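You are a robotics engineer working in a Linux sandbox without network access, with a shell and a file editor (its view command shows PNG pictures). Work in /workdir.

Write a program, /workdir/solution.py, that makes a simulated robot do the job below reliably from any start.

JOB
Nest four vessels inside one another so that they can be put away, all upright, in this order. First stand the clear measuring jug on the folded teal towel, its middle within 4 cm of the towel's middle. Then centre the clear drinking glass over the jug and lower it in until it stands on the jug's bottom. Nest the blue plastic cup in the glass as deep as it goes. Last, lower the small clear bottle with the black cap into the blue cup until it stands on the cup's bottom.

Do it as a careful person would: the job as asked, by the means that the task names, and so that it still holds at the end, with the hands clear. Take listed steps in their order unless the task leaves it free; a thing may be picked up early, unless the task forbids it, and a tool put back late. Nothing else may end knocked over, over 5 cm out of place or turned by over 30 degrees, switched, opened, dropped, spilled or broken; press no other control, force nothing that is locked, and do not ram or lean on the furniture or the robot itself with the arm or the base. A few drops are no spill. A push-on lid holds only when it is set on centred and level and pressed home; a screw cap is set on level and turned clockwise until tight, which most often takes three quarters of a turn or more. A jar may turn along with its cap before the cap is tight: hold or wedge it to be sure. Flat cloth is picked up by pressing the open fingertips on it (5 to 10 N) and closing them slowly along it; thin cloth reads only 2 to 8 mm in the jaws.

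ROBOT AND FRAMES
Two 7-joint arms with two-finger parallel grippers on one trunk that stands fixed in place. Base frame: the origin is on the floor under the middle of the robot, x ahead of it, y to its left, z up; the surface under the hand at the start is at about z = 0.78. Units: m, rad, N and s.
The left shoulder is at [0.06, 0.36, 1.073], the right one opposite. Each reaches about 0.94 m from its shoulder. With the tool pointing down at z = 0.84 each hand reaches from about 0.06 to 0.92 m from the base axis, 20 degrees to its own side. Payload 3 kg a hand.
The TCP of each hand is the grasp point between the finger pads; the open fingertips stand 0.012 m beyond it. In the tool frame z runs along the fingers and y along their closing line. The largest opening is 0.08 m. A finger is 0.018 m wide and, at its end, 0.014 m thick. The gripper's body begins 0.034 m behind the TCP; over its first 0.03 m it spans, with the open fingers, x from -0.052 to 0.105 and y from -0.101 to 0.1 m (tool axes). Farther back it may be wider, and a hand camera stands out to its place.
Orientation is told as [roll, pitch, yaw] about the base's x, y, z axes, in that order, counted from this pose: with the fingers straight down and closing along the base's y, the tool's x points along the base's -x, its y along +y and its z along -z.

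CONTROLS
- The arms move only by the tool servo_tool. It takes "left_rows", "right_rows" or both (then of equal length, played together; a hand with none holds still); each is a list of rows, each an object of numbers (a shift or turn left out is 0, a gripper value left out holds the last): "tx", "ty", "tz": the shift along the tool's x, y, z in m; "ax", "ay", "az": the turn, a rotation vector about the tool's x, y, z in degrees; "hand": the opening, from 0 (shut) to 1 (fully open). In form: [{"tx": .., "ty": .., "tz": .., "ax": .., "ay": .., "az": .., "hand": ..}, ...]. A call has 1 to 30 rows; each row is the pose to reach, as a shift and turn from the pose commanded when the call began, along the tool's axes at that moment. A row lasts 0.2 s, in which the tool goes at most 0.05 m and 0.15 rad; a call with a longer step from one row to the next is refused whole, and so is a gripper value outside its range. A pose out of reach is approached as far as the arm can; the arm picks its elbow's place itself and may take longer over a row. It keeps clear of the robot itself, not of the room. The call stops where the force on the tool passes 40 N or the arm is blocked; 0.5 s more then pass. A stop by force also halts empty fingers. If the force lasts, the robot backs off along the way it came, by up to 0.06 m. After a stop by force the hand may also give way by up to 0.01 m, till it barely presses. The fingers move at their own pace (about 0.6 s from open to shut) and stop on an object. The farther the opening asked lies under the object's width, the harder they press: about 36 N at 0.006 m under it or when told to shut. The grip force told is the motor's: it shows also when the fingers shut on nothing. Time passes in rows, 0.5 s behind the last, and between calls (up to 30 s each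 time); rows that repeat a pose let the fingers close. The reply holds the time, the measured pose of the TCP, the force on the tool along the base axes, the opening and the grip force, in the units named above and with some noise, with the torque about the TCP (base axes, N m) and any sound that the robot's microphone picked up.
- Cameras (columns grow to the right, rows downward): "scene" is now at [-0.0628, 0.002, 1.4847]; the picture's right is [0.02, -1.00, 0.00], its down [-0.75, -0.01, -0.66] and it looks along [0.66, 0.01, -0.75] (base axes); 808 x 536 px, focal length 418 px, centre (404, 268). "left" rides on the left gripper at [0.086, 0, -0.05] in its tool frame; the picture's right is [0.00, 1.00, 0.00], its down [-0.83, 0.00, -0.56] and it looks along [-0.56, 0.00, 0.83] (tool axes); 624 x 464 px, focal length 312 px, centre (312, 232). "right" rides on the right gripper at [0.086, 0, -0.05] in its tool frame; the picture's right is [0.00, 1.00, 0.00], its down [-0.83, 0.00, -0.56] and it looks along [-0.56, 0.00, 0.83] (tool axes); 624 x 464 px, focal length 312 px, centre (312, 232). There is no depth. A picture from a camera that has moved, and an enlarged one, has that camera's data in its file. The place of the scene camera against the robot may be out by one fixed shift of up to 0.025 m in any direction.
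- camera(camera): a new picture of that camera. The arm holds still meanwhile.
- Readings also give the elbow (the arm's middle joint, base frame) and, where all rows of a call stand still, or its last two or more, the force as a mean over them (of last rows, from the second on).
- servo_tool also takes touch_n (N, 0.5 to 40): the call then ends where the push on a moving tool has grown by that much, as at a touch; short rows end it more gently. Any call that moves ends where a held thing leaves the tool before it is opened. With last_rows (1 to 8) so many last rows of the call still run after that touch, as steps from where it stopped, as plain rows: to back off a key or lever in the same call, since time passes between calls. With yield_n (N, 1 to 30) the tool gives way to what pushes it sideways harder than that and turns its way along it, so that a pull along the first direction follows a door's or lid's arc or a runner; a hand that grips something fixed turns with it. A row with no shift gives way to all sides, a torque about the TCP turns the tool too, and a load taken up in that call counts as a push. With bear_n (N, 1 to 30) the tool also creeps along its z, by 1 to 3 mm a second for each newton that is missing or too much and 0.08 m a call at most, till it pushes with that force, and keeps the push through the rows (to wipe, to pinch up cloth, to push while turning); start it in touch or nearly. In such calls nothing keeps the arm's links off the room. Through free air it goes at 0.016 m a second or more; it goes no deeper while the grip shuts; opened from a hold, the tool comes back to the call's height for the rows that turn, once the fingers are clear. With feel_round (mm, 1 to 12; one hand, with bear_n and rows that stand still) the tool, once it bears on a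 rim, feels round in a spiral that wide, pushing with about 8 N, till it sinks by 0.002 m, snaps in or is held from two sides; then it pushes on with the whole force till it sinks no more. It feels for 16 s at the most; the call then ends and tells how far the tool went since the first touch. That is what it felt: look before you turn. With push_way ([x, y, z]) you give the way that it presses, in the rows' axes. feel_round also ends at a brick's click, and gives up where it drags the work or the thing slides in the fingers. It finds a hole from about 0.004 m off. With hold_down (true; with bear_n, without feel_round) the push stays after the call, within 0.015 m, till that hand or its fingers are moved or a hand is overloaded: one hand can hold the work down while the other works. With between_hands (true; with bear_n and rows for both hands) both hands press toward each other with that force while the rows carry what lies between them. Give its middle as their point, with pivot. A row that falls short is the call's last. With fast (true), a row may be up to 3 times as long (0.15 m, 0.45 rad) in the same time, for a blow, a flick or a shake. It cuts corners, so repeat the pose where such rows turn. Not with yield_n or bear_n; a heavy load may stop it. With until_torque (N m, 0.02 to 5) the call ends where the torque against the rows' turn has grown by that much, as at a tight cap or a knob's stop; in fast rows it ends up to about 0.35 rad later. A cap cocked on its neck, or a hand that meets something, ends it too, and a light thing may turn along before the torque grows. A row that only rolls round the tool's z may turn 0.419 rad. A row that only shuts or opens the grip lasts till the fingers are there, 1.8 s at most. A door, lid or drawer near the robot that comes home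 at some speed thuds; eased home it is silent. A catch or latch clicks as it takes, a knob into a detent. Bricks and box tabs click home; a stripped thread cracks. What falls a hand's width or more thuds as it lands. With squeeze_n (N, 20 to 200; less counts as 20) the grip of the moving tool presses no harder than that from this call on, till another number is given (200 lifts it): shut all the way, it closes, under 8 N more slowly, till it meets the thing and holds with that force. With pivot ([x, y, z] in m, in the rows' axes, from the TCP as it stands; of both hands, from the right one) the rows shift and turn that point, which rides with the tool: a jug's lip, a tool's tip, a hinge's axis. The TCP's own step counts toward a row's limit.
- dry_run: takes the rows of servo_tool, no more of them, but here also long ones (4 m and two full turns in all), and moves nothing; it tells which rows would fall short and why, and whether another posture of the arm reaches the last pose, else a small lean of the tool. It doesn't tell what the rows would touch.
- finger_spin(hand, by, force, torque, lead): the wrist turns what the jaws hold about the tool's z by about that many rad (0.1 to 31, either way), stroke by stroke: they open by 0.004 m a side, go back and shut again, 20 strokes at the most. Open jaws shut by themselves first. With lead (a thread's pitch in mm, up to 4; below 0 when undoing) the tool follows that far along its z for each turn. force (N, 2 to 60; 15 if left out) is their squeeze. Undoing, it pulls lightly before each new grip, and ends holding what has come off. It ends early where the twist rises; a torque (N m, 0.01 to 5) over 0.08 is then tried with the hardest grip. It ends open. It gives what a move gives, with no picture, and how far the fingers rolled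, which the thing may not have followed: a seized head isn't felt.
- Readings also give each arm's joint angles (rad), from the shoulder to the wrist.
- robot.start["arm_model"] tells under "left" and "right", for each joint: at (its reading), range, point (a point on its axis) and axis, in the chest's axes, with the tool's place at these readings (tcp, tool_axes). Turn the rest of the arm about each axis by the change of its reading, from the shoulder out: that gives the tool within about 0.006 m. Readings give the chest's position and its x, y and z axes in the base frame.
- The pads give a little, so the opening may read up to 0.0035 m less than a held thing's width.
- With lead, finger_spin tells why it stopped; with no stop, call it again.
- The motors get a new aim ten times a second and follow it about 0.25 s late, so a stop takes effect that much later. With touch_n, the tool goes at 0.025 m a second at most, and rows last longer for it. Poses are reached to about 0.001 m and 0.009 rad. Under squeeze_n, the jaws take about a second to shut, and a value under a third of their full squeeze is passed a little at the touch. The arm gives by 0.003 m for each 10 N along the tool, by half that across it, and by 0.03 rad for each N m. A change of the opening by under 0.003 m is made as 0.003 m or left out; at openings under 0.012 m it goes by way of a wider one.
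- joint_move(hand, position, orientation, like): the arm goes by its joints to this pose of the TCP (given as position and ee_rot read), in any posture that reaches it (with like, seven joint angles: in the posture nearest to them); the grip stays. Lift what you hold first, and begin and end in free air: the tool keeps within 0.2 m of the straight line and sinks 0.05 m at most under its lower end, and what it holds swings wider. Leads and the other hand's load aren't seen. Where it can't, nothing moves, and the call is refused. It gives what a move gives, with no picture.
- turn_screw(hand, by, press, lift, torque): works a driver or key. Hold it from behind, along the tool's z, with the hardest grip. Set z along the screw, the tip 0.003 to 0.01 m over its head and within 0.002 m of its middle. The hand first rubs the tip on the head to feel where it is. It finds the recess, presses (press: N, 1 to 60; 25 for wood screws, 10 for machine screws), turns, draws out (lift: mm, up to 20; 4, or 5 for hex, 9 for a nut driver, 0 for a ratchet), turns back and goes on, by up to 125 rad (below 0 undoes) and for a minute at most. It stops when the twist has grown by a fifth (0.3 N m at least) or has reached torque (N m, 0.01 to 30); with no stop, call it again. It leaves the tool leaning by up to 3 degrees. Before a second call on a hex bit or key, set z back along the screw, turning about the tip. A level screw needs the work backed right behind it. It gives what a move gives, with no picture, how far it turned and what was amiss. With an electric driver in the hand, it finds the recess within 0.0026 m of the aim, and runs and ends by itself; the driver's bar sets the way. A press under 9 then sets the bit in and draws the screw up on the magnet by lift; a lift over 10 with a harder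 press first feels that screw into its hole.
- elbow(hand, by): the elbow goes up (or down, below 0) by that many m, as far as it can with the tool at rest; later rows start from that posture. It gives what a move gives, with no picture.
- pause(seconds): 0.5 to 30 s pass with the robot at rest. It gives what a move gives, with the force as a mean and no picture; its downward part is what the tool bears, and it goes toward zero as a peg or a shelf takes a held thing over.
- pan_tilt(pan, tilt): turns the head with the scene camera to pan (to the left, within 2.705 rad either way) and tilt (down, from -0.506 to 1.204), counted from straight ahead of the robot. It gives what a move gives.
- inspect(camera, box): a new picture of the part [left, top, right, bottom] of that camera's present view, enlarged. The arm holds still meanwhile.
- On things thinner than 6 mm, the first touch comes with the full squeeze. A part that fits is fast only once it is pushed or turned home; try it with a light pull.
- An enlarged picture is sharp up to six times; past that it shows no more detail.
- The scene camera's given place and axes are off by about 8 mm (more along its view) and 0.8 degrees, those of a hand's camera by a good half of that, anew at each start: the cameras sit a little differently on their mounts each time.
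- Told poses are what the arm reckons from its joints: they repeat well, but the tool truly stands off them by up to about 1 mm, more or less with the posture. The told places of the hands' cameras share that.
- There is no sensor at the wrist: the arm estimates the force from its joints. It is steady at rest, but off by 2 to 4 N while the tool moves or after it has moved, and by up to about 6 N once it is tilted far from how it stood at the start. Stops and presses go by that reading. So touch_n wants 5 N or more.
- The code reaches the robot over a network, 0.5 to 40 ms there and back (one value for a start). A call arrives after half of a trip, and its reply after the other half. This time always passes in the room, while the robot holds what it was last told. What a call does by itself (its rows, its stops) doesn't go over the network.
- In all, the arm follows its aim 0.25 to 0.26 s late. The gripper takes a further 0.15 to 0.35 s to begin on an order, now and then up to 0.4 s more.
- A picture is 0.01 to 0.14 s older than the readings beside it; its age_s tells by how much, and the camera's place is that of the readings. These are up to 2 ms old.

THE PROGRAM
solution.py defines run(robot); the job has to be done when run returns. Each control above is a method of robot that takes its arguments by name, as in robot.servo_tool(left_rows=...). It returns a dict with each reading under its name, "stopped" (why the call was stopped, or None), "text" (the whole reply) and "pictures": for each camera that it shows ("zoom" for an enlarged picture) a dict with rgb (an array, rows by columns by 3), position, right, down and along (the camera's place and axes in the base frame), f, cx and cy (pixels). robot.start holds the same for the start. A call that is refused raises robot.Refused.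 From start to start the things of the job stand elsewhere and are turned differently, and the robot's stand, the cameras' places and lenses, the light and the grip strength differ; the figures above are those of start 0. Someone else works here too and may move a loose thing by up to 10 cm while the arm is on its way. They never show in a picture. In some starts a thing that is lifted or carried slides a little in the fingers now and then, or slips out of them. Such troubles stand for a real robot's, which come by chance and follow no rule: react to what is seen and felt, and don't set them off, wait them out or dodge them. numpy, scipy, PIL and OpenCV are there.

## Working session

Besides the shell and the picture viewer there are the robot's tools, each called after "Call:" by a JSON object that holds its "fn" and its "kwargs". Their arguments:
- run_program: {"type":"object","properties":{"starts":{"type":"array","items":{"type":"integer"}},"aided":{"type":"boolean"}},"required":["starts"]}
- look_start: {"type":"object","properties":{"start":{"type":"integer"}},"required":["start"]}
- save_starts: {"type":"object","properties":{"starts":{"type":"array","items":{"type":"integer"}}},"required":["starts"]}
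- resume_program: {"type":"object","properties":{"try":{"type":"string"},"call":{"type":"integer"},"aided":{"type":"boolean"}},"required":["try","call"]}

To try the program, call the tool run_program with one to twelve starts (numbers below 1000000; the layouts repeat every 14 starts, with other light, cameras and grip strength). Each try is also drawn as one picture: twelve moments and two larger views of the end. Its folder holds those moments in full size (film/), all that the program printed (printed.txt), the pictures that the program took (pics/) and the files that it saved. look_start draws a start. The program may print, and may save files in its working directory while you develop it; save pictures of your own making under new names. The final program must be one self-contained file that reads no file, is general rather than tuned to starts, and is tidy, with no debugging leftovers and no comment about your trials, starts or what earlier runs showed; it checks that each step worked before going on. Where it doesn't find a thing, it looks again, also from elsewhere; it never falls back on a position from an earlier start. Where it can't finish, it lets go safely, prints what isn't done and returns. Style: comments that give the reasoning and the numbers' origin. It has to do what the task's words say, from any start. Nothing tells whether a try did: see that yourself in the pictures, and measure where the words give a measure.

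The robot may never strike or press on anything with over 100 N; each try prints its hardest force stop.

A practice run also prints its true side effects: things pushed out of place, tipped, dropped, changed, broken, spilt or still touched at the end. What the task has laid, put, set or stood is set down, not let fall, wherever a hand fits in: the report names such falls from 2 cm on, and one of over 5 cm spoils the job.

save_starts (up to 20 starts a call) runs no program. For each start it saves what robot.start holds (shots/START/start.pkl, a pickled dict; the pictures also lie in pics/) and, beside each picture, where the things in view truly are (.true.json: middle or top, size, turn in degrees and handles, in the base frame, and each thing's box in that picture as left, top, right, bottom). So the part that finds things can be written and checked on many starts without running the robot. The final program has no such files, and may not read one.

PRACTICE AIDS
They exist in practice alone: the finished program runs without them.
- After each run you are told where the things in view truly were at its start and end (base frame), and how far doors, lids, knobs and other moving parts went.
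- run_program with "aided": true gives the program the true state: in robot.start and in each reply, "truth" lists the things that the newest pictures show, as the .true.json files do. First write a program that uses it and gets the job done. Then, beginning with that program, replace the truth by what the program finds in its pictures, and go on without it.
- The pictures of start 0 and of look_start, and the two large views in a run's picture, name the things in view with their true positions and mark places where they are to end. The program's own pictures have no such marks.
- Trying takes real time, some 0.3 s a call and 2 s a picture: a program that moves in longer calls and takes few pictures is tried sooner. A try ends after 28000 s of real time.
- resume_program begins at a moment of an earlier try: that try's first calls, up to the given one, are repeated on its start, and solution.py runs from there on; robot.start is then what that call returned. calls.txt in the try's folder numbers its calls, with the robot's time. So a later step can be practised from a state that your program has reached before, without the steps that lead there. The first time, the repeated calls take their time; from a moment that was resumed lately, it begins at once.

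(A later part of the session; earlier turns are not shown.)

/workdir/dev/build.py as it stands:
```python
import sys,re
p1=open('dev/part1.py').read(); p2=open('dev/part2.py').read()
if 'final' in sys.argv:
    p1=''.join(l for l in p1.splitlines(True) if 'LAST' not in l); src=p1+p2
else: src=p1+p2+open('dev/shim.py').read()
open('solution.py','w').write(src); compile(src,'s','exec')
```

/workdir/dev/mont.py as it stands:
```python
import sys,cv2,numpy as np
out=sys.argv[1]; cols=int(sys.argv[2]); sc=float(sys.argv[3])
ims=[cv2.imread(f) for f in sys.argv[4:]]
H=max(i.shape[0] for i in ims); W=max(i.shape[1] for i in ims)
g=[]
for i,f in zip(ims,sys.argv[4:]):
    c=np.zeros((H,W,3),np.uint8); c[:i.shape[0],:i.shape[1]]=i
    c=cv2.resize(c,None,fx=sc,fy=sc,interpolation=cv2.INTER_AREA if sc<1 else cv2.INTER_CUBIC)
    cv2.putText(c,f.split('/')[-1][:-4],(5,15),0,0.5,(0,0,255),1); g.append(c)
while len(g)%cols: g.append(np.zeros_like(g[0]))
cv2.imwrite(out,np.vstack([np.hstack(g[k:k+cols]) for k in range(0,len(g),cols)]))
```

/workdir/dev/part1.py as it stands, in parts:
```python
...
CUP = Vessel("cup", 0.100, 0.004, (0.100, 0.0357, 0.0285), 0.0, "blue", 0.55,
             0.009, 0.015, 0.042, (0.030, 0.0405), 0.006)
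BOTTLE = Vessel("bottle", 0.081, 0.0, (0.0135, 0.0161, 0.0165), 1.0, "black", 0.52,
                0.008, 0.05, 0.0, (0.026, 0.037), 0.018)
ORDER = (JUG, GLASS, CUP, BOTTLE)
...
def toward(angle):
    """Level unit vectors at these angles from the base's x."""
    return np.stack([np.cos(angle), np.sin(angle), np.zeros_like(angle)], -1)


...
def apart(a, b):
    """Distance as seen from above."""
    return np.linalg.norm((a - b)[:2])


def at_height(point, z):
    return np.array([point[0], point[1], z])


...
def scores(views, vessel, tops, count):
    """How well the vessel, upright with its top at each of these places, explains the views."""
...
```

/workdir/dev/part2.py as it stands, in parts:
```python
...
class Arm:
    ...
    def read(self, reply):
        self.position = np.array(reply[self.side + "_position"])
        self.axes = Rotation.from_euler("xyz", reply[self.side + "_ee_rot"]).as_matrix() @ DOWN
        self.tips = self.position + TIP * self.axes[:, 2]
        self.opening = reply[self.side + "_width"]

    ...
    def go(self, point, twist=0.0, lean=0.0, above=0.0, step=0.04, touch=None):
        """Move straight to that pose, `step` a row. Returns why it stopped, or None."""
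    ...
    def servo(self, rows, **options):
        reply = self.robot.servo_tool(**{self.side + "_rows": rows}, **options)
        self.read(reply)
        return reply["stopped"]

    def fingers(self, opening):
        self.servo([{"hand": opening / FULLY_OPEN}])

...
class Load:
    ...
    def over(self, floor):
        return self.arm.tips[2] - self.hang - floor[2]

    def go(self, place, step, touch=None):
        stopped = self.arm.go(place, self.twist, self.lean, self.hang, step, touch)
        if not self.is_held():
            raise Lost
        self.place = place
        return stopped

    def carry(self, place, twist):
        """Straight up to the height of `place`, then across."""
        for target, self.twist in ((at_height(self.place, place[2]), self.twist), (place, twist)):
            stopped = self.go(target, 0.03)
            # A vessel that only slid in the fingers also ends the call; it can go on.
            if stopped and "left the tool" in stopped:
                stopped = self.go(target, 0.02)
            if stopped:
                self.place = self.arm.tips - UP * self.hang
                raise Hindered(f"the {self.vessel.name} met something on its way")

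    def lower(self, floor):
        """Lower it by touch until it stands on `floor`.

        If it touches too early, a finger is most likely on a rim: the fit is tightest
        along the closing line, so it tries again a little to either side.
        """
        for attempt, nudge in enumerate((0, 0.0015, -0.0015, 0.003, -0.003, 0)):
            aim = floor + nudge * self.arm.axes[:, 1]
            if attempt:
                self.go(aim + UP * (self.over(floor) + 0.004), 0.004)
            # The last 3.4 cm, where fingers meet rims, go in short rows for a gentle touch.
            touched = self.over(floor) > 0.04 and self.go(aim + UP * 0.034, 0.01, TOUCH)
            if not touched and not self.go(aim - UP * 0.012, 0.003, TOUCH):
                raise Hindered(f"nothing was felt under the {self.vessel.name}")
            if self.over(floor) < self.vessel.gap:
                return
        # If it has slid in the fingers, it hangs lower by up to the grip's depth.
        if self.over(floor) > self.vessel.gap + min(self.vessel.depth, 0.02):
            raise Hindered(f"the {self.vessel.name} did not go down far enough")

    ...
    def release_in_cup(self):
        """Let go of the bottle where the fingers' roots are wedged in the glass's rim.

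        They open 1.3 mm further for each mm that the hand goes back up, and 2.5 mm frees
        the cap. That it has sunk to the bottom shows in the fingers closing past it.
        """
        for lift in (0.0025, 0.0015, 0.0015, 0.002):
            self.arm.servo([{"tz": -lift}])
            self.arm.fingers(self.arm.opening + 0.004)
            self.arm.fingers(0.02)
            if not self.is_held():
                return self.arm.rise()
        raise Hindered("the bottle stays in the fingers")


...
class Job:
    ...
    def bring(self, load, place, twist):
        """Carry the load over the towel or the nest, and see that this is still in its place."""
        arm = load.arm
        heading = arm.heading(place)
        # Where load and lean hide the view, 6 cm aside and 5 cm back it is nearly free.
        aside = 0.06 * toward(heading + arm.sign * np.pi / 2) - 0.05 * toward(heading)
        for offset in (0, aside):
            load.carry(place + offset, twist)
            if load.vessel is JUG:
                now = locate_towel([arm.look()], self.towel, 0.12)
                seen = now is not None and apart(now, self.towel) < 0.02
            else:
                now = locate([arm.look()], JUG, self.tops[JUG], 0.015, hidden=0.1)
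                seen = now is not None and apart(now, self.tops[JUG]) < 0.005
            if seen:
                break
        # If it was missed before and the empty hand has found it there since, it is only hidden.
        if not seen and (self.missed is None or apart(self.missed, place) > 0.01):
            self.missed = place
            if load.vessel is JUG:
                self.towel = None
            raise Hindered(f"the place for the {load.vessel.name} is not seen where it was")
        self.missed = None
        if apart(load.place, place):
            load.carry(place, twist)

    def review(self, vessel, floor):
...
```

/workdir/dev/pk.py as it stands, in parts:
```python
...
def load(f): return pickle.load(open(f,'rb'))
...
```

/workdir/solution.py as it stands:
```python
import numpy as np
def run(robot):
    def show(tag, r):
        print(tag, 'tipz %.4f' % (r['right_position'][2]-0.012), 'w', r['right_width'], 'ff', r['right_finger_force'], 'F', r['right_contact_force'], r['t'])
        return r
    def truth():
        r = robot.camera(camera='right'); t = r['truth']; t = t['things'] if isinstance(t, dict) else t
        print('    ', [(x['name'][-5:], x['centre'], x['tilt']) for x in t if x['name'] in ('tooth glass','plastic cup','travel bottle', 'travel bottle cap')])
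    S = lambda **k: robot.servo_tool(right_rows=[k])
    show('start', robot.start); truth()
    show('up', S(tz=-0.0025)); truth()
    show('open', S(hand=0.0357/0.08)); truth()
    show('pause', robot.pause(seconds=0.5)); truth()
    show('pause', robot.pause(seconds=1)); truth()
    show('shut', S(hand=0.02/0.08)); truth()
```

Call:
{"fn": "resume_program", "kwargs": {"try": "runs/011_start14", "call": 94, "aided": true}}

```text
start 14: the program ran to its end; ended at 158 s after 11 calls; force stops 0; side effects: none; picture: runs/013_start14/film.png
truly, at the start (base frame, m): measuring jug middle [0.685, 0.391, 0.852], turned -56.0 degrees; folded hand towel middle [0.658, 0.138, 0.807], turned -89.0 degrees; tooth glass middle [0.803, -0.355, 0.845], turned 21.0 degrees; plastic cup middle [0.677, -0.446, 0.83], turned 33.0 degrees; travel bottle middle [0.66, -0.35, 0.819], turned -180.0 degrees; travel bottle cap middle [0.66, -0.35, 0.854], turned 180.0 degrees
truly, at the end (base frame, m): measuring jug middle [0.654, 0.124, 0.908], turned -81.0 degrees; folded hand towel middle [0.658, 0.138, 0.807], turned -89.0 degrees; tooth glass middle [0.651, 0.137, 0.904], turned 62.0 degrees; plastic cup middle [0.651, 0.137, 0.9], turned 82.0 degrees; travel bottle middle [0.652, 0.136, 0.893], turned -142.0 degrees; travel bottle cap middle [0.652, 0.136, 0.928], turned -142.0 degrees; electric toothbrush middle [0.978, 0.164, 0.795], turned -80.0 degrees; toothbrush button middle [1.002, 0.168, 0.81], slid to -0.0 (shut 0.0, open 0.002); sponge middle [0.88, -0.13, 0.796]; dryer switch middle [0.978, 0.377, 0.833], slid to 0.0 (shut 0.0, open 0.012); comb middle [1.03, -0.02, 0.782], turned -96.0 degrees
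truly, parts that move: toothbrush button slides from 0 (shut) to 2 (open) mm: -0 at the start, -0 to -0 on the way, -0 at the end; dryer switch slides from 0 (shut) to 12 (open) mm: 0 at the start, 0 to 0 on the way, 0 at the end
start tipz 0.9383 w 0.0317 ff 43.9 F [0.9, 0.4, 1.0] 152.0
     [('glass', [0.651, 0.138, 0.904], 0), ('c cup', [0.651, 0.138, 0.9], 0), ('ottle', [0.651, 0.138, 0.905], 0), ('e cap', [0.651, 0.138, 0.94], 0)]
up tipz 0.9406 w 0.0317 ff 44.1 F [0.8, 1.2, -1.4] 152.7
     [('glass', [0.651, 0.138, 0.904], 0), ('c cup', [0.651, 0.138, 0.9], 0), ('ottle', [0.651, 0.137, 0.907], 1), ('e cap', [0.651, 0.137, 0.942], 1)]
open tipz 0.9404 w 0.0342 ff 0.1 F [0.7, 1.4, -1.2] 153.9
     [('glass', [0.651, 0.137, 0.904], 0), ('c cup', [0.651, 0.137, 0.9], 0), ('ottle', [0.652, 0.136, 0.906], 2), ('e cap', [0.652, 0.137, 0.941], 2)]
pause tipz 0.9404 w 0.0342 ff 0.0 F [0.7, 1.4, -1.1] 154.9
     [('glass', [0.651, 0.137, 0.904], 0), ('c cup', [0.651, 0.137, 0.9], 0), ('ottle', [0.652, 0.136, 0.906], 2), ('e cap', [0.652, 0.137, 0.941], 2)]
pause tipz 0.9403 w 0.0341 ff 0.1 F [0.9, 1.4, -1.4] 156.4
     [('glass', [0.651, 0.137, 0.904], 0), ('c cup', [0.651, 0.137, 0.9], 0), ('ottle', [0.652, 0.136, 0.893], 0), ('e cap', [0.652, 0.136, 0.928], 0)]
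shut tipz 0.9404 w 0.0202 ff 0.1 F [1.0, 1.3, -0.9] 157.9
     [('glass', [0.651, 0.137, 0.904], 0), ('c cup', [0.651, 0.137, 0.9], 0), ('ottle', [0.652, 0.136, 0.893], 0), ('e cap', [0.652, 0.136, 0.928], 0)]
```

```bash
cd /workdir && ls runs/011_start26/pics | grep png | tr '\n' ' '; python3 - <<'EOF'
import glob,subprocess
fs=sorted(glob.glob('runs/011_start26/pics/*_right.png'))
print(fs[4:16])
subprocess.run(['python3','dev/mont.py','/tmp/m1.png','2','1.2',fs[4],fs[9],fs[10],fs[5]])
EOF
```

```text
000_left.png 000_right.png 000_scene.png 002_left.png 004_left.png 006_left.png 009_right.png 011_right.png 013_right.png 016_left.png 018_left.png 020_left.png 025_left.png 030_left.png 041_right.png 043_right.png 045_right.png 048_right.png 052_right.png 057_right.png 061_right.png 074_right.png 076_right.png 078_right.png 080_right.png 085_right.png 090_right.png 100_right.png 102_right.png 105_right.png 107_right.png 111_right.png 116_right.png 137_right.png 139_right.png 141_right.png 143_right.png 148_right.png 153_right.png 164_right.png 166_right.png ['runs/011_start26/pics/041_right.png', 'runs/011_start26/pics/043_right.png', 'runs/011_start26/pics/045_right.png', 'runs/011_start26/pics/048_right.png', 'runs/011_start26/pics/052_right.png', 'runs/011_start26/pics/057_right.png', 'runs/011_start26/pics/061_right.png', 'runs/011_start26/pics/074_right.png', 'runs/011_start26/pics/076_right.png', 'runs/011_start26/pics/078_right.png', 'runs/011_start26/pics/080_right.png', 'runs/011_start26/pics/085_right.png']
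```

View /tmp/m1.png

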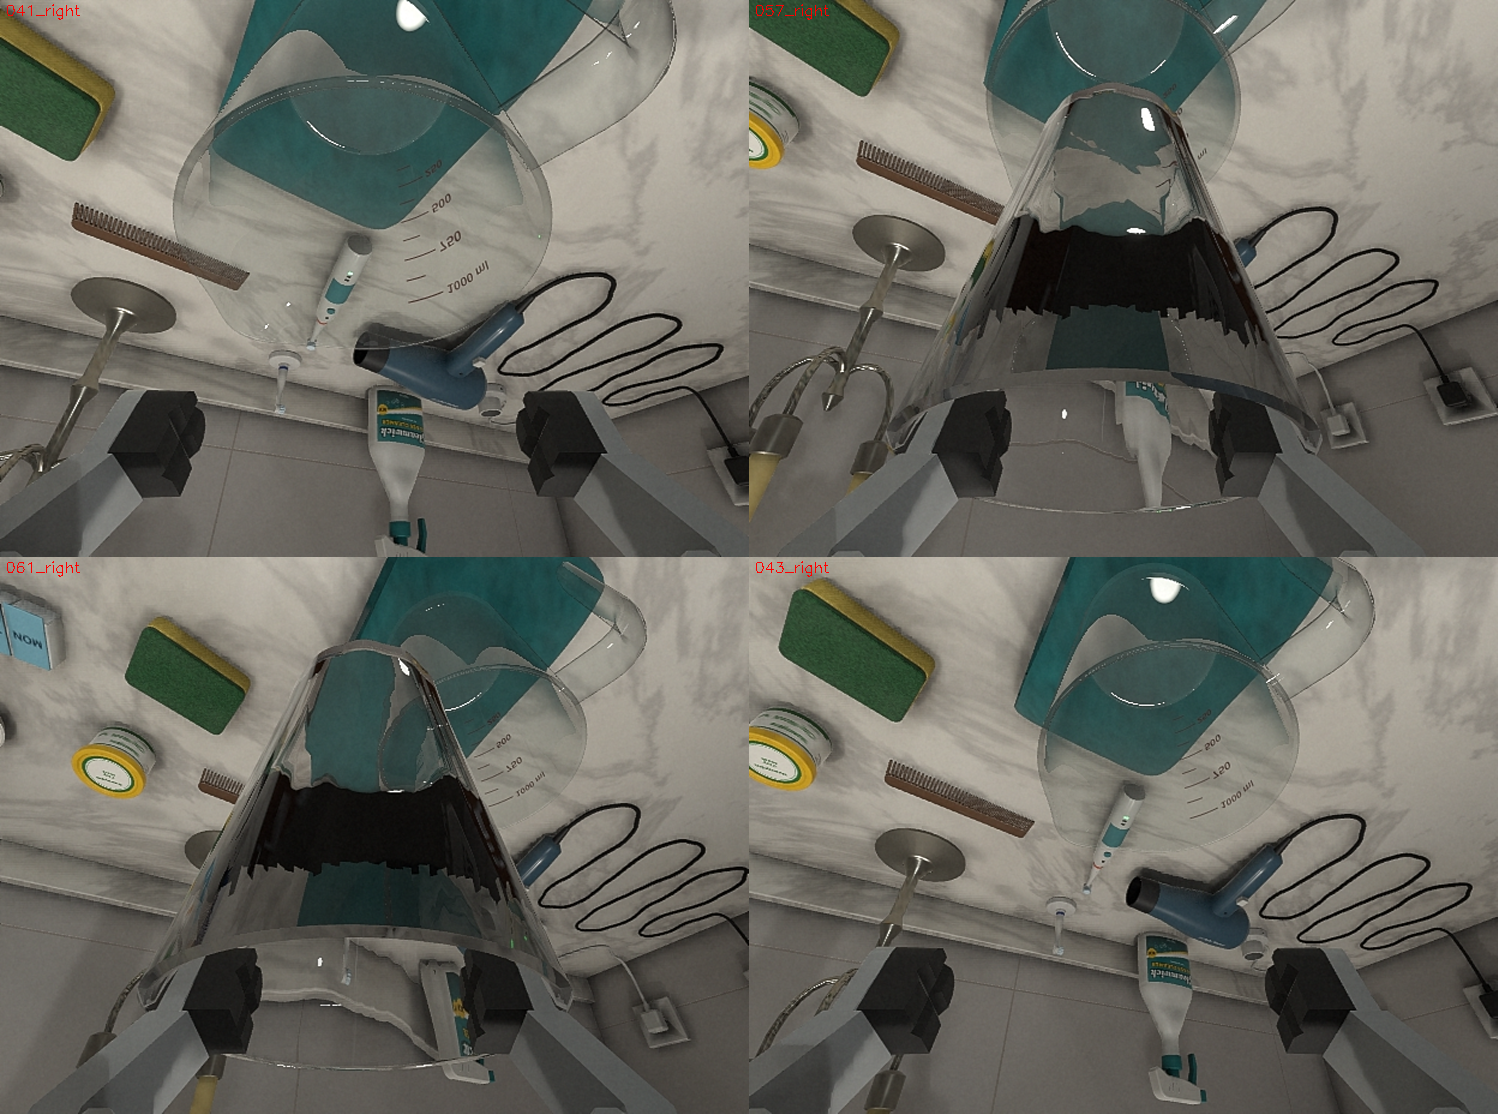

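```bash
cd /workdir && sed -n 134,160p runs/011_start26/log.txt | grep -v picture | cut -c1-170; cat > dev/sum.py <<'EOF'
"""Compact digest of run logs: touches, misses, low scores."""
import sys,re,glob
for d in sys.argv[1:]:
    L=open(d+'/log.txt').read().splitlines(); out=[]; sc={}
    for l in L:
        m=re.match(r'(\w+) go \[(.*?)\] tw (\S+) lean (\S+)/(\S+) err \[(.*?)\] tipz (\S+) w (\S+) F \[(.*?)\] t (\S+) ?(.*)',l)
        if m:
            if m[11].strip(): out.append('%s@%s w%s l%s%s'%(m[10][:-2],m[7][1:],m[8][3:],m[5].split('.')[0],'' if 'changed by' in m[11] else ' !'+m[11][-38:]))
            elif max(abs(float(x)) for x in m[6].split(','))>5: out.append('%s SHORT[%s]'%(m[10],m[6]))
        m=re.match(r'   see (\w+) .*?(None|\[.*\]) score (\S+)',l)
        if m:
            if m[2]=='None': out.append('MISS %s %s'%(m[1],m[3]))
            else: sc.setdefault(m[1],[]).append(float(m[3]))
        m=re.match(r'\w+ fingers (\S+) tipz (\S+) -> (\S+)',l)
        if m and 0.93<float(m[2])<0.95 and 0.03<float(m[1])<0.045: out.append('rel %s>%s'%(m[2][1:],m[3][3:]))
    print(d[5:],' | '.join(out),'|| min',{k:min(v) for k,v in sc.items()})
EOF
python3 dev/sum.py runs/011_*
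```

```text
right go [0.788, 0.0672, 0.838] tw 0 lean 13.5/13.5 err [-0.2, -0.3, 19.4] tipz 0.9484 w 0.0372 F [1.6, 2.4, 0.0] t 162.3  (right hand): the force on the tool changed by 
right go [0.7872, 0.0685, 0.8614] tw 0 lean 13.5/13.5 err [-0.1, 0.4, -0.4] tipz 0.9520 w 0.0372 F [1.9, 0.5, -2.0] t 163.3 
right go [0.7872, 0.0685, 0.838] tw 0 lean 13.5/13.5 err [0.3, 0.1, 19.0] tipz 0.9480 w 0.0372 F [1.0, 1.6, 1.2] t 164.7 (right hand): the force on the tool changed by as
right go [0.7887, 0.0659, 0.861] tw 0 lean 13.5/13.5 err [-0.8, 0.4, 0.1] tipz 0.9521 w 0.0372 F [0.8, 3.6, 0.0] t 165.6 
right go [0.7887, 0.0659, 0.838] tw 0 lean 13.5/13.5 err [-0.6, 0.6, 18.9] tipz 0.9479 w 0.0372 F [1.0, 3.2, 0.1] t 167.2 (right hand): the force on the tool changed by a
right go [0.7865, 0.0698, 0.8609] tw 0 lean 13.5/13.5 err [0.3, -1.3, -0.1] tipz 0.9518 w 0.0372 F [0.7, 2.2, -2.5] t 168.2 
right go [0.7865, 0.0698, 0.838] tw 0 lean 13.5/13.5 err [-0.0, -0.9, 18.7] tipz 0.9477 w 0.0372 F [1.6, 1.7, -0.2] t 169.7 (right hand): the force on the tool changed by
right go [0.7895, 0.0646, 0.8607] tw 0 lean 13.5/13.5 err [0.2, 0.4, -0.6] tipz 0.9511 w 0.0372 F [0.5, 1.6, -0.9] t 170.7 
right go [0.7895, 0.0646, 0.838] tw 0 lean 13.5/13.5 err [0.6, 0.7, 19.1] tipz 0.9481 w 0.0372 F [0.9, 1.8, 0.7] t 172.2 (right hand): the force on the tool changed by as
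right go [0.788, 0.0672, 0.8611] tw 0 lean 13.5/13.5 err [-0.5, -0.2, -0.2] tipz 0.9519 w 0.0372 F [1.5, 1.6, -1.8] t 173.2 
right go [0.788, 0.0672, 0.838] tw 0 lean 13.5/13.5 err [0.3, -0.5, 19.4] tipz 0.9484 w 0.0372 F [1.7, 0.8, -0.1] t 174.6 (right hand): the force on the tool changed by a
right fingers 0.015 tipz 0.9483 -> 0.0151 F [1.4, 0.9, -0.4] t 175.9 
right go [0.7881, 0.0669, 0.9783] tw 0 lean 13.8/14.3 err [-0.7, 0.0, -0.3] tipz 0.9781 w 0.0151 F [0.1, 0.1, -1.0] t 177.1 
right go [0.7874, 0.0669, 1.03] tw 0 lean 13.8/16.3 err [0.4, -0.1, -0.5] tipz 1.0295 w 0.0151 F [-0.5, 2.2, -0.7] t 178.0 
right go [0.7901, 0.0674, 1.03] tw 0 lean 0.0/17.0 err [-0.2, 0.2, 1.0] tipz 1.0310 w 0.0151 F [-0.2, 1.3, -0.7] t 178.8 
right fingers 0.08 tipz 1.0309 -> 0.0798 F [-1.0, 1.7, -0.1] t 180.3 
right go [0.7829, 0.0383, 1.08] tw 0 lean 0.0/15.0 err [-0.4, 0.4, -1.4] tipz 1.0786 w 0.0798 F [2.0, 2.1, -2.2] t 181.3 
   see jug 2 0.02 [0.7896, 0.0672, 0.98] score 0.55
   handle 163
   see glass 2 0.025 [0.7872, 0.0659, 0.9691] score 0.67
   see glass 1 0.006 [0.7887, 0.0673, 0.969] score 0.69
   see cup 2 0.025 [0.7888, 0.066, 0.9493] score 0.85
   see cup 1 0.006 [0.7895, 0.0665, 0.95] score 0.85
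right go [0.7116, -0.3486, 1.03] tw 0 lean 0.0/0.0 err [-1.1, 0.2, 2.8] tipz 1.0328 w 0.0798 F [-0.3, 1.3, -0.5] t 185.0 
011_start14 40@.9385 w602 l0 | 84@.9529 w51 l0 | 121@.9432 w372 l0 | 152@.9383 w317 l0 | rel .9404>342 | rel .9419>348 | rel .9433>35 | rel .9457>33 | 181@.8561 w316 l0 | MISS bottle 0.38 | 214@.9384 w317 l0 | rel .9409>346 || min {'jug': 0.49, 'glass': 0.58, 'cup': 0.69, 'bottle': 0.78, 'towel': 0.62}
011_start15 41@.9388 w586 l0 | 83@.9536 w502 l8 | 120@.9431 w365 l0 | 150@.9400 w32 l0 | rel .9426>346 || min {'jug': 0.56, 'glass': 0.57, 'cup': 0.7, 'bottle': 0.82, 'towel': 0.56}
011_start19 41@.9378 w581 l0 | 82@.9526 w504 l0 | 119@.9440 w374 l0 | 148@.9396 w317 l0 | rel .9416>346 | rel .9434>334 || min {'jug': 0.55, 'glass': 0.59, 'cup': 0.64, 'bottle': 0.83, 'towel': 0.62}
011_start26 39@.9378 w585 l0 | MISS jug 0.33 | MISS jug 0.34 | 88@.8960 w51 l14 | MISS glass 0.26 | 125@.9553 w507 l14 | 162@.9484 w372 l13 | 164@.9480 w372 l13 | 167@.9479 w372 l13 | 169@.9477 w372 l13 | 172@.9481 w372 l13 | 174@.9484 w372 l13 | 206@.9441 w317 l13 | rel .9476>356 || min {'jug': 0.36, 'glass': 0.49, 'cup': 0.57, 'bottle': 0.78, 'towel': 0.56}
```

```bash
cd /workdir && python3 - <<'EOF'
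s=open('dev/part2.py').read()
def rep(a,b):
    global s
    assert s.count(a)==1,(s.count(a),a)
    s=s.replace(a,b)
rep('''        They open 1.3 mm further for each mm that the hand goes back up, and 2.5 mm frees
        the cap. That it has sunk to the bottom shows in the fingers closing past it.
        """
        for lift in (0.0025, 0.0015, 0.0015, 0.002):
            self.arm.servo([{"tz": -lift}])
            self.arm.fingers(self.arm.opening + 0.004)
''','''        They open 1.3 mm further for each mm that the hand goes back up, as far as the cup's
        wall. That the cap has sunk away from their ridged pads shows in their closing past it.
        """
        for lift in (0.0025, 0.0015, 0.0015, 0.002):
            self.arm.servo([{"tz": -lift}])
            self.arm.fingers(CUP.grip)
''')
rep('''        for attempt, nudge in enumerate((0, 0.0015, -0.0015, 0.003, -0.003, 0)):
''','''        # Leaning fingers are off the middle at the rim above their tips, and meet it sooner.
        gap = self.vessel.gap + 0.025 * np.sin(self.lean)
        for attempt, nudge in enumerate((0, 0.0015, -0.0015, 0.003, -0.003, 0)):
''')
rep("            if self.over(floor) < self.vessel.gap:\n","            if self.over(floor) < gap:\n")
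rep("> self.vessel.gap + min(self.vessel.depth, 0.02):","> gap + min(self.vessel.depth, 0.02):")
rep('''        # Where load and lean hide the view, 6 cm aside and 5 cm back it is nearly free.
        aside = 0.06 * toward(heading + arm.sign * np.pi / 2) - 0.05 * toward(heading)
''','''        # Where load and lean hide the view, it is free from a jug's width aside and a bit back.
        aside = 0.12 * toward(heading + arm.sign * np.pi / 2) - 0.04 * toward(heading)
''')
rep('''        for target, self.twist in ((at_height(self.place, place[2]), self.twist), (place, twist)):
            stopped = self.go(target, 0.03)
''','''        for target, self.twist in ((at_height(self.place, place[2]), self.twist), (place, twist)):
            if np.array_equal(target, self.place):
                continue
            stopped = self.go(target, 0.03)
''')
rep('''        if apart(load.place, place):
            load.carry(place, twist)
''','''        load.carry(place, twist)
''')
open('dev/part2.py','w').write(s)
s=open('dev/part1.py').read()
rep("(0.026, 0.037), 0.018)","(0.026, 0.037), 0.016)")
open('dev/part1.py','w').write(s)
EOF
python3 dev/build.py
```

```text
(no output)
```

Call:
{"fn": "run_program", "kwargs": {"starts": [16,17,18,20,21,22,23,24,25,27]}}

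```text
start 16: the program ran to its end; ended at 164 s after 106 calls; force stops 0; side effects: none; picture: runs/014_start16/film.png
truly, at the start (base frame, m): measuring jug middle [0.685, 0.456, 0.852], turned 107.0 degrees; folded hand towel middle [0.718, 0.049, 0.807], turned -124.0 degrees; tooth glass middle [0.645, -0.205, 0.845], turned -37.0 degrees; plastic cup middle [0.859, -0.266, 0.83], turned 86.0 degrees; travel bottle middle [0.71, -0.35, 0.819], turned 180.0 degrees; travel bottle cap middle [0.71, -0.35, 0.854], turned 180.0 degrees
truly, at the end (base frame, m): measuring jug middle [0.716, 0.052, 0.908], turned 88.0 degrees; folded hand towel middle [0.718, 0.049, 0.807], turned -124.0 degrees; tooth glass middle [0.714, 0.039, 0.904], turned -21.0 degrees; plastic cup middle [0.714, 0.039, 0.9], turned 115.0 degrees; travel bottle middle [0.712, 0.04, 0.893], turned -149.0 degrees
truly, parts that move: dryer switch slides from 0 (shut) to 12 (open) mm: 0 at the start, 0 to 0 on the way, 0 at the end; left top drawer slides from 0 (shut) to 380 (open) mm: 0 at the start, 0 to 0 on the way, 0 at the end; monday lid turns from 0 (shut) to 115 (open) degrees: -0 at the start, -0 to -0 on the way, -0 at the end; tuesday lid turns from 0 (shut) to 115 (open) degrees: -0 at the start, -0 to -0 on the way, -0 at the end; wednesday lid turns from 0 (shut) to 115 (open) degrees: -0 at the start, -0 to -0 on the way, -0 at the end; thursday lid turns from 0 (shut) to 115 (open) degrees: -0 at the start, -0 to -0 on the way, -0 at the end; friday lid turns from 0 (shut) to 115 (open) degrees: -0 at the start, -0 to -0 on the way, -0 at the end; saturday lid turns from 0 (shut) to 115 (open) degrees: -0 at the start, -0 to -0 on the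 way, -0 at the end
Done: bottle in cup in glass in jug, on the towel.

start 17: the program ran to its end; ended at 161 s after 106 calls; force stops 0; side effects: none; picture: runs/014_start17/film.png
truly, at the start (base frame, m): measuring jug middle [0.778, 0.449, 0.852], turned -80.0 degrees; folded hand towel middle [0.701, 0.055, 0.807], turned 85.0 degrees; tooth glass middle [0.667, -0.258, 0.845], turned -9.0 degrees; plastic cup middle [0.802, -0.32, 0.83], turned -81.0 degrees; travel bottle middle [0.71, -0.4, 0.819], turned -180.0 degrees; travel bottle cap middle [0.71, -0.4, 0.854], turned 180.0 degrees
truly, at the end (base frame, m): measuring jug middle [0.699, 0.045, 0.908], turned -93.0 degrees; folded hand towel middle [0.702, 0.054, 0.807], turned 86.0 degrees; tooth glass middle [0.7, 0.059, 0.904], turned 14.0 degrees; plastic cup middle [0.7, 0.059, 0.9], turned -51.0 degrees
truly, parts that move: dryer switch slides from 0 (shut) to 12 (open) mm: 0 at the start, 0 to 0 on the way, 0 at the end; left top drawer slides from 0 (shut) to 380 (open) mm: 0 at the start, 0 to 0 on the way, 0 at the end; toothbrush button slides from 0 (shut) to 2 (open) mm: -0 at the start, -0 to -0 on the way, -0 at the end; monday lid turns from 0 (shut) to 115 (open) degrees: -0 at the start, -0 to -0 on the way, -0 at the end; tuesday lid turns from 0 (shut) to 115 (open) degrees: -0 at the start, -0 to -0 on the way, -0 at the end; wednesday lid turns from 0 (shut) to 115 (open) degrees: -0 at the start, -0 to -0 on the way, -0 at the end; thursday lid turns from 0 (shut) to 115 (open) degrees: -0 at the start, -0 to -0 on the way, -0 at the end; friday lid turns from 0 (shut) to 115 (open) degrees: -0 at the start, -0 to -0 on the way, -0 at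 the end
Done: bottle in cup in glass in jug, on the towel.

start 18: the program ran to its end; ended at 177 s after 106 calls; force stops 0; side effects: none; picture: runs/014_start18/film.png
truly, at the start (base frame, m): measuring jug middle [0.732, 0.373, 0.852], turned 113.0 degrees; folded hand towel middle [0.692, 0.12, 0.807], turned -93.0 degrees; tooth glass middle [0.822, -0.208, 0.845], turned 97.0 degrees; plastic cup middle [0.794, -0.533, 0.83], turned -45.0 degrees; travel bottle middle [0.71, -0.35, 0.819], turned 180.0 degrees; travel bottle cap middle [0.71, -0.35, 0.854], turned 180.0 degrees
truly, at the end (base frame, m): measuring jug middle [0.683, 0.118, 0.908], turned 90.0 degrees; folded hand towel middle [0.692, 0.12, 0.807], turned -93.0 degrees; tooth glass middle [0.685, 0.104, 0.904], turned 123.0 degrees; plastic cup middle [0.685, 0.104, 0.9], turned 6.0 degrees
truly, parts that move: dryer switch slides from 0 (shut) to 12 (open) mm: 0 at the start, 0 to 0 on the way, 0 at the end; left top drawer slides from 0 (shut) to 380 (open) mm: 0 at the start, 0 to 0 on the way, 0 at the end; tuesday lid turns from 0 (shut) to 115 (open) degrees: -0 at the start, -0 to -0 on the way, -0 at the end; wednesday lid turns from 0 (shut) to 115 (open) degrees: -0 at the start, -0 to -0 on the way, -0 at the end; thursday lid turns from 0 (shut) to 115 (open) degrees: -0 at the start, -0 to -0 on the way, -0 at the end; friday lid turns from 0 (shut) to 115 (open) degrees: -0 at the start, -0 to -0 on the way, -0 at the end; saturday lid turns from 0 (shut) to 115 (open) degrees: -0 at the start, -0 to -0 on the way, -0 at the end; sunday lid turns from 0 (shut) to 115 (open) degrees: -0 at the start, -0 to -0 on the way, -0 at the end
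Done: bottle in cup in glass in jug, on the towel.

start 20: the program ran to its end; ended at 180 s after 117 calls; force stops 0; side effects: none; picture: runs/014_start20/film.png
truly, at the start (base frame, m): measuring jug middle [0.607, 0.33, 0.852], turned -173.0 degrees; folded hand towel middle [0.654, 0.051, 0.807], turned -155.0 degrees; tooth glass middle [0.607, -0.249, 0.845], turned 110.0 degrees; plastic cup middle [0.791, -0.355, 0.83], turned -11.0 degrees; travel bottle middle [0.66, -0.35, 0.819], turned 180.0 degrees; travel bottle cap middle [0.66, -0.35, 0.854], turned 180.0 degrees
truly, at the end (base frame, m): measuring jug middle [0.649, 0.049, 0.908], turned 167.0 degrees; folded hand towel middle [0.654, 0.051, 0.807], turned -155.0 degrees; tooth glass middle [0.663, 0.044, 0.904], turned 133.0 degrees; plastic cup middle [0.663, 0.044, 0.9], turned 17.0 degrees
truly, parts that move: dryer switch slides from 0 (shut) to 12 (open) mm: 0 at the start, 0 to 0 on the way, 0 at the end; left top drawer slides from 0 (shut) to 380 (open) mm: 0 at the start, 0 to 0 on the way, 0 at the end; toothbrush button slides from 0 (shut) to 2 (open) mm: -0 at the start, -0 to -0 on the way, -0 at the end; monday lid turns from 0 (shut) to 115 (open) degrees: -0 at the start, -0 to -0 on the way, -0 at the end; tuesday lid turns from 0 (shut) to 115 (open) degrees: -0 at the start, -0 to -0 on the way, -0 at the end; wednesday lid turns from 0 (shut) to 115 (open) degrees: -0 at the start, -0 to -0 on the way, -0 at the end; thursday lid turns from 0 (shut) to 115 (open) degrees: -0 at the start, -0 to -0 on the way, -0 at the end; friday lid turns from 0 (shut) to 115 (open) degrees: -0 at the start, -0 to -0 on the way, -0 at the end
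Done: bottle in cup in glass in jug, on the towel.

start 21: the program ran to its end; ended at 162 s after 106 calls; force stops 0; side effects: none; picture: runs/014_start21/film.png
truly, at the start (base frame, m): measuring jug middle [0.661, 0.304, 0.852], turned 92.0 degrees; folded hand towel middle [0.721, -0.003, 0.807], turned -101.0 degrees; tooth glass middle [0.819, -0.23, 0.845], turned 79.0 degrees; plastic cup middle [0.693, -0.223, 0.83], turned -129.0 degrees; travel bottle middle [0.71, -0.4, 0.819], turned 180.0 degrees; travel bottle cap middle [0.71, -0.4, 0.854], turned 180.0 degrees
truly, at the end (base frame, m): measuring jug middle [0.725, 0.002, 0.908], turned 84.0 degrees; folded hand towel middle [0.721, -0.003, 0.807], turned -101.0 degrees; tooth glass middle [0.721, -0.01, 0.904], turned 97.0 degrees; plastic cup middle [0.721, -0.01, 0.9], turned -112.0 degrees; travel bottle middle [0.721, -0.011, 0.893], turned -152.0 degrees
truly, parts that move: dryer switch slides from 0 (shut) to 12 (open) mm: 0 at the start, 0 to 0 on the way, 0 at the end; left top drawer slides from 0 (shut) to 380 (open) mm: 0 at the start, 0 to 0 on the way, 0 at the end; monday lid turns from 0 (shut) to 115 (open) degrees: -0 at the start, -0 to -0 on the way, -0 at the end; tuesday lid turns from 0 (shut) to 115 (open) degrees: -0 at the start, -0 to -0 on the way, -0 at the end; wednesday lid turns from 0 (shut) to 115 (open) degrees: -0 at the start, -0 to -0 on the way, -0 at the end; thursday lid turns from 0 (shut) to 115 (open) degrees: -0 at the start, -0 to -0 on the way, -0 at the end; friday lid turns from 0 (shut) to 115 (open) degrees: -0 at the start, -0 to -0 on the way, -0 at the end; saturday lid turns from 0 (shut) to 115 (open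) degrees: -0 at the start, -0 to -0 on the way, -0 at the end
Done: bottle in cup in glass in jug, on the towel.

start 22: the program ran to its end; ended at 161 s after 106 calls; force stops 0; side effects: none; picture: runs/014_start22/film.png
truly, at the start (base frame, m): measuring jug middle [0.771, 0.322, 0.852], turned 136.0 degrees; folded hand towel middle [0.803, 0.041, 0.807], turned 5.0 degrees; tooth glass middle [0.774, -0.195, 0.845], turned -109.0 degrees; plastic cup middle [0.87, -0.465, 0.83], turned 92.0 degrees; travel bottle middle [0.76, -0.35, 0.819], turned -180.0 degrees; travel bottle cap middle [0.76, -0.35, 0.854], turned 180.0 degrees
truly, at the end (base frame, m): measuring jug middle [0.78, 0.041, 0.908], turned 111.0 degrees; folded hand towel middle [0.803, 0.041, 0.807], turned 5.0 degrees; tooth glass middle [0.785, 0.027, 0.904], turned -94.0 degrees; plastic cup middle [0.785, 0.027, 0.9], turned 129.0 degrees
truly, parts that move: dryer switch slides from 0 (shut) to 12 (open) mm: 0 at the start, 0 to 0 on the way, 0 at the end; left top drawer slides from 0 (shut) to 380 (open) mm: 0 at the start, 0 to 0 on the way, 0 at the end; toothbrush button slides from 0 (shut) to 2 (open) mm: -0 at the start, -0 to -0 on the way, -0 at the end; monday lid turns from 0 (shut) to 115 (open) degrees: -0 at the start, -0 to -0 on the way, -0 at the end; tuesday lid turns from 0 (shut) to 115 (open) degrees: -0 at the start, -0 to -0 on the way, -0 at the end; wednesday lid turns from 0 (shut) to 115 (open) degrees: -0 at the start, -0 to -0 on the way, -0 at the end; thursday lid turns from 0 (shut) to 115 (open) degrees: -0 at the start, -0 to -0 on the way, -0 at the end; friday lid turns from 0 (shut) to 115 (open) degrees: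 -0 at the start, -0 to -0 on the way, -0 at the end
Done: bottle in cup in glass in jug, on the towel.

start 23: the program ran to its end; ended at 186 s after 137 calls; force stops 0; side effects: travel bottle tipped; picture: runs/014_start23/film.png
truly, at the start (base frame, m): measuring jug middle [0.687, 0.424, 0.852], turned -161.0 degrees; folded hand towel middle [0.733, 0.097, 0.807], turned 63.0 degrees; tooth glass middle [0.757, -0.197, 0.845], turned 51.0 degrees; plastic cup middle [0.811, -0.364, 0.83], turned 46.0 degrees; travel bottle middle [0.66, -0.35, 0.819], turned 180.0 degrees; travel bottle cap middle [0.66, -0.35, 0.854], turned 180.0 degrees
truly, at the end (base frame, m): measuring jug middle [0.709, 0.087, 0.908], turned 165.0 degrees; folded hand towel middle [0.733, 0.097, 0.807], turned 63.0 degrees; tooth glass middle [0.722, 0.08, 0.904], turned 70.0 degrees; plastic cup middle [0.722, 0.08, 0.9], turned 72.0 degrees; travel bottle middle [0.685, -0.432, 0.804], turned 168.0 degrees; travel bottle cap middle [0.677, -0.466, 0.804], turned 168.0 degrees
truly, parts that move: dryer switch slides from 0 (shut) to 12 (open) mm: 0 at the start, 0 to 0 on the way, 0 at the end; left top drawer slides from 0 (shut) to 380 (open) mm: 0 at the start, 0 to 0 on the way, 0 at the end; toothbrush button slides from 0 (shut) to 2 (open) mm: -0 at the start, -0 to -0 on the way, -0 at the end; monday lid turns from 0 (shut) to 115 (open) degrees: -0 at the start, -0 to -0 on the way, -0 at the end; tuesday lid turns from 0 (shut) to 115 (open) degrees: -0 at the start, -0 to -0 on the way, -0 at the end; wednesday lid turns from 0 (shut) to 115 (open) degrees: -0 at the start, -0 to -0 on the way, -0 at the end; thursday lid turns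 from 0 (shut) to 115 (open) degrees: -0 at the start, -0 to -0 on the way, -0 at the end; friday lid turns from 0 (shut) to 115 (open) degrees: -0 at the start, -0 to -0 on the way, -0 at the end
The bottle slipped out of the fingers.
Stopped: the bottle was not found upright.
Not done: bottle not in place.

start 24: the program ran to its end; ended at 158 s after 106 calls; force stops 0; side effects: none; picture: runs/014_start24/film.png
truly, at the start (base frame, m): measuring jug middle [0.668, 0.31, 0.852], turned -42.0 degrees; folded hand towel middle [0.794, 0.028, 0.807], turned 179.0 degrees; tooth glass middle [0.794, -0.238, 0.845], turned -34.0 degrees; plastic cup middle [0.639, -0.315, 0.83], turned -16.0 degrees; travel bottle middle [0.71, -0.4, 0.819], turned -180.0 degrees
truly, at the end (base frame, m): measuring jug middle [0.779, 0.009, 0.908], turned -64.0 degrees; folded hand towel middle [0.794, 0.028, 0.807], turned 179.0 degrees; tooth glass middle [0.77, 0.024, 0.904], turned -15.0 degrees; plastic cup middle [0.77, 0.024, 0.9], turned 7.0 degrees
truly, parts that move: dryer switch slides from 0 (shut) to 12 (open) mm: 0 at the start, 0 to 0 on the way, 0 at the end; left top drawer slides from 0 (shut) to 380 (open) mm: 0 at the start, 0 to 0 on the way, 0 at the end; monday lid turns from 0 (shut) to 115 (open) degrees: -0 at the start, -0 to -0 on the way, -0 at the end; tuesday lid turns from 0 (shut) to 115 (open) degrees: -0 at the start, -0 to -0 on the way, -0 at the end; toothbrush button slides from 0 (shut) to 2 (open) mm: -0 at the start, -0 to -0 on the way, -0 at the end; wednesday lid turns from 0 (shut) to 115 (open) degrees: -0 at the start, -0 to -0 on the way, -0 at the end; thursday lid turns from 0 (shut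) to 115 (open) degrees: -0 at the start, -0 to -0 on the way, -0 at the end; friday lid turns from 0 (shut) to 115 (open) degrees: -0 at the start, -0 to -0 on the way, -0 at the end
Done: bottle in cup in glass in jug, on the towel.

start 25: the program ran to its end; ended at 168 s after 106 calls; force stops 0; side effects: none; picture: runs/014_start25/film.png
truly, at the start (base frame, m): measuring jug middle [0.746, 0.492, 0.852], turned 166.0 degrees; folded hand towel middle [0.748, 0.102, 0.807], turned -105.0 degrees; tooth glass middle [0.65, -0.17, 0.845], turned -145.0 degrees; plastic cup middle [0.687, -0.538, 0.83], turned -47.0 degrees; travel bottle middle [0.71, -0.4, 0.819], turned -180.0 degrees; travel bottle cap middle [0.71, -0.4, 0.854], turned 180.0 degrees
truly, at the end (base frame, m): measuring jug middle [0.735, 0.098, 0.908], turned 113.0 degrees; folded hand towel middle [0.748, 0.102, 0.807], turned -105.0 degrees; tooth glass middle [0.738, 0.081, 0.904], turned -128.0 degrees; plastic cup middle [0.738, 0.081, 0.9], turned 3.0 degrees
truly, parts that move: dryer switch slides from 0 (shut) to 12 (open) mm: 0 at the start, 0 to 0 on the way, 0 at the end; left top drawer slides from 0 (shut) to 380 (open) mm: 0 at the start, 0 to 0 on the way, 0 at the end; toothbrush button slides from 0 (shut) to 2 (open) mm: -0 at the start, -0 to -0 on the way, -0 at the end; monday lid turns from 0 (shut) to 115 (open) degrees: -0 at the start, -0 to -0 on the way, -0 at the end; tuesday lid turns from 0 (shut) to 115 (open) degrees: -0 at the start, -0 to -0 on the way, -0 at the end; wednesday lid turns from 0 (shut) to 115 (open) degrees: -0 at the start, -0 to -0 on the way, -0 at the end; thursday lid turns from 0 (shut) to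 115 (open) degrees: -0 at the start, -0 to -0 on the way, -0 at the end; friday lid turns from 0 (shut) to 115 (open) degrees: -0 at the start, -0 to -0 on the way, -0 at the end
Done: bottle in cup in glass in jug, on the towel.

start 27: the program ran to its end; ended at 164 s after 106 calls; force stops 0; side effects: none; picture: runs/014_start27/film.png
truly, at the start (base frame, m): measuring jug middle [0.784, 0.219, 0.852], turned -91.0 degrees; folded hand towel middle [0.769, -0.036, 0.807], turned -85.0 degrees; tooth glass middle [0.696, -0.283, 0.845], turned -79.0 degrees; plastic cup middle [0.83, -0.342, 0.83], turned 29.0 degrees; travel bottle middle [0.71, -0.4, 0.819], turned -180.0 degrees; travel bottle cap middle [0.71, -0.4, 0.854], turned 180.0 degrees
truly, at the end (base frame, m): measuring jug middle [0.759, -0.046, 0.908], turned -95.0 degrees; folded hand towel middle [0.769, -0.036, 0.807], turned -85.0 degrees; tooth glass middle [0.759, -0.034, 0.904], turned -60.0 degrees; plastic cup middle [0.759, -0.034, 0.9], turned 52.0 degrees
truly, parts that move: dryer switch slides from 0 (shut) to 12 (open) mm: 0 at the start, 0 to 0 on the way, 0 at the end; toothbrush button slides from 0 (shut) to 2 (open) mm: -0 at the start, -0 to -0 on the way, -0 at the end; left top drawer slides from 0 (shut) to 380 (open) mm: 0 at the start, 0 to 0 on the way, 0 at the end; monday lid turns from 0 (shut) to 115 (open) degrees: -0 at the start, -0 to -0 on the way, -0 at the end; tuesday lid turns from 0 (shut) to 115 (open) degrees: -0 at the start, -0 to -0 on the way, -0 at the end; wednesday lid turns from 0 (shut) to 115 (open) degrees: -0 at the start, -0 to -0 on the way, -0 at the end; thursday lid turns from 0 (shut) to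 115 (open) degrees: -0 at the start, -0 to -0 on the way, -0 at the end; friday lid turns from 0 (shut) to 115 (open) degrees: -0 at the start, -0 to -0 on the way, -0 at the end
Done: bottle in cup in glass in jug, on the towel.
```

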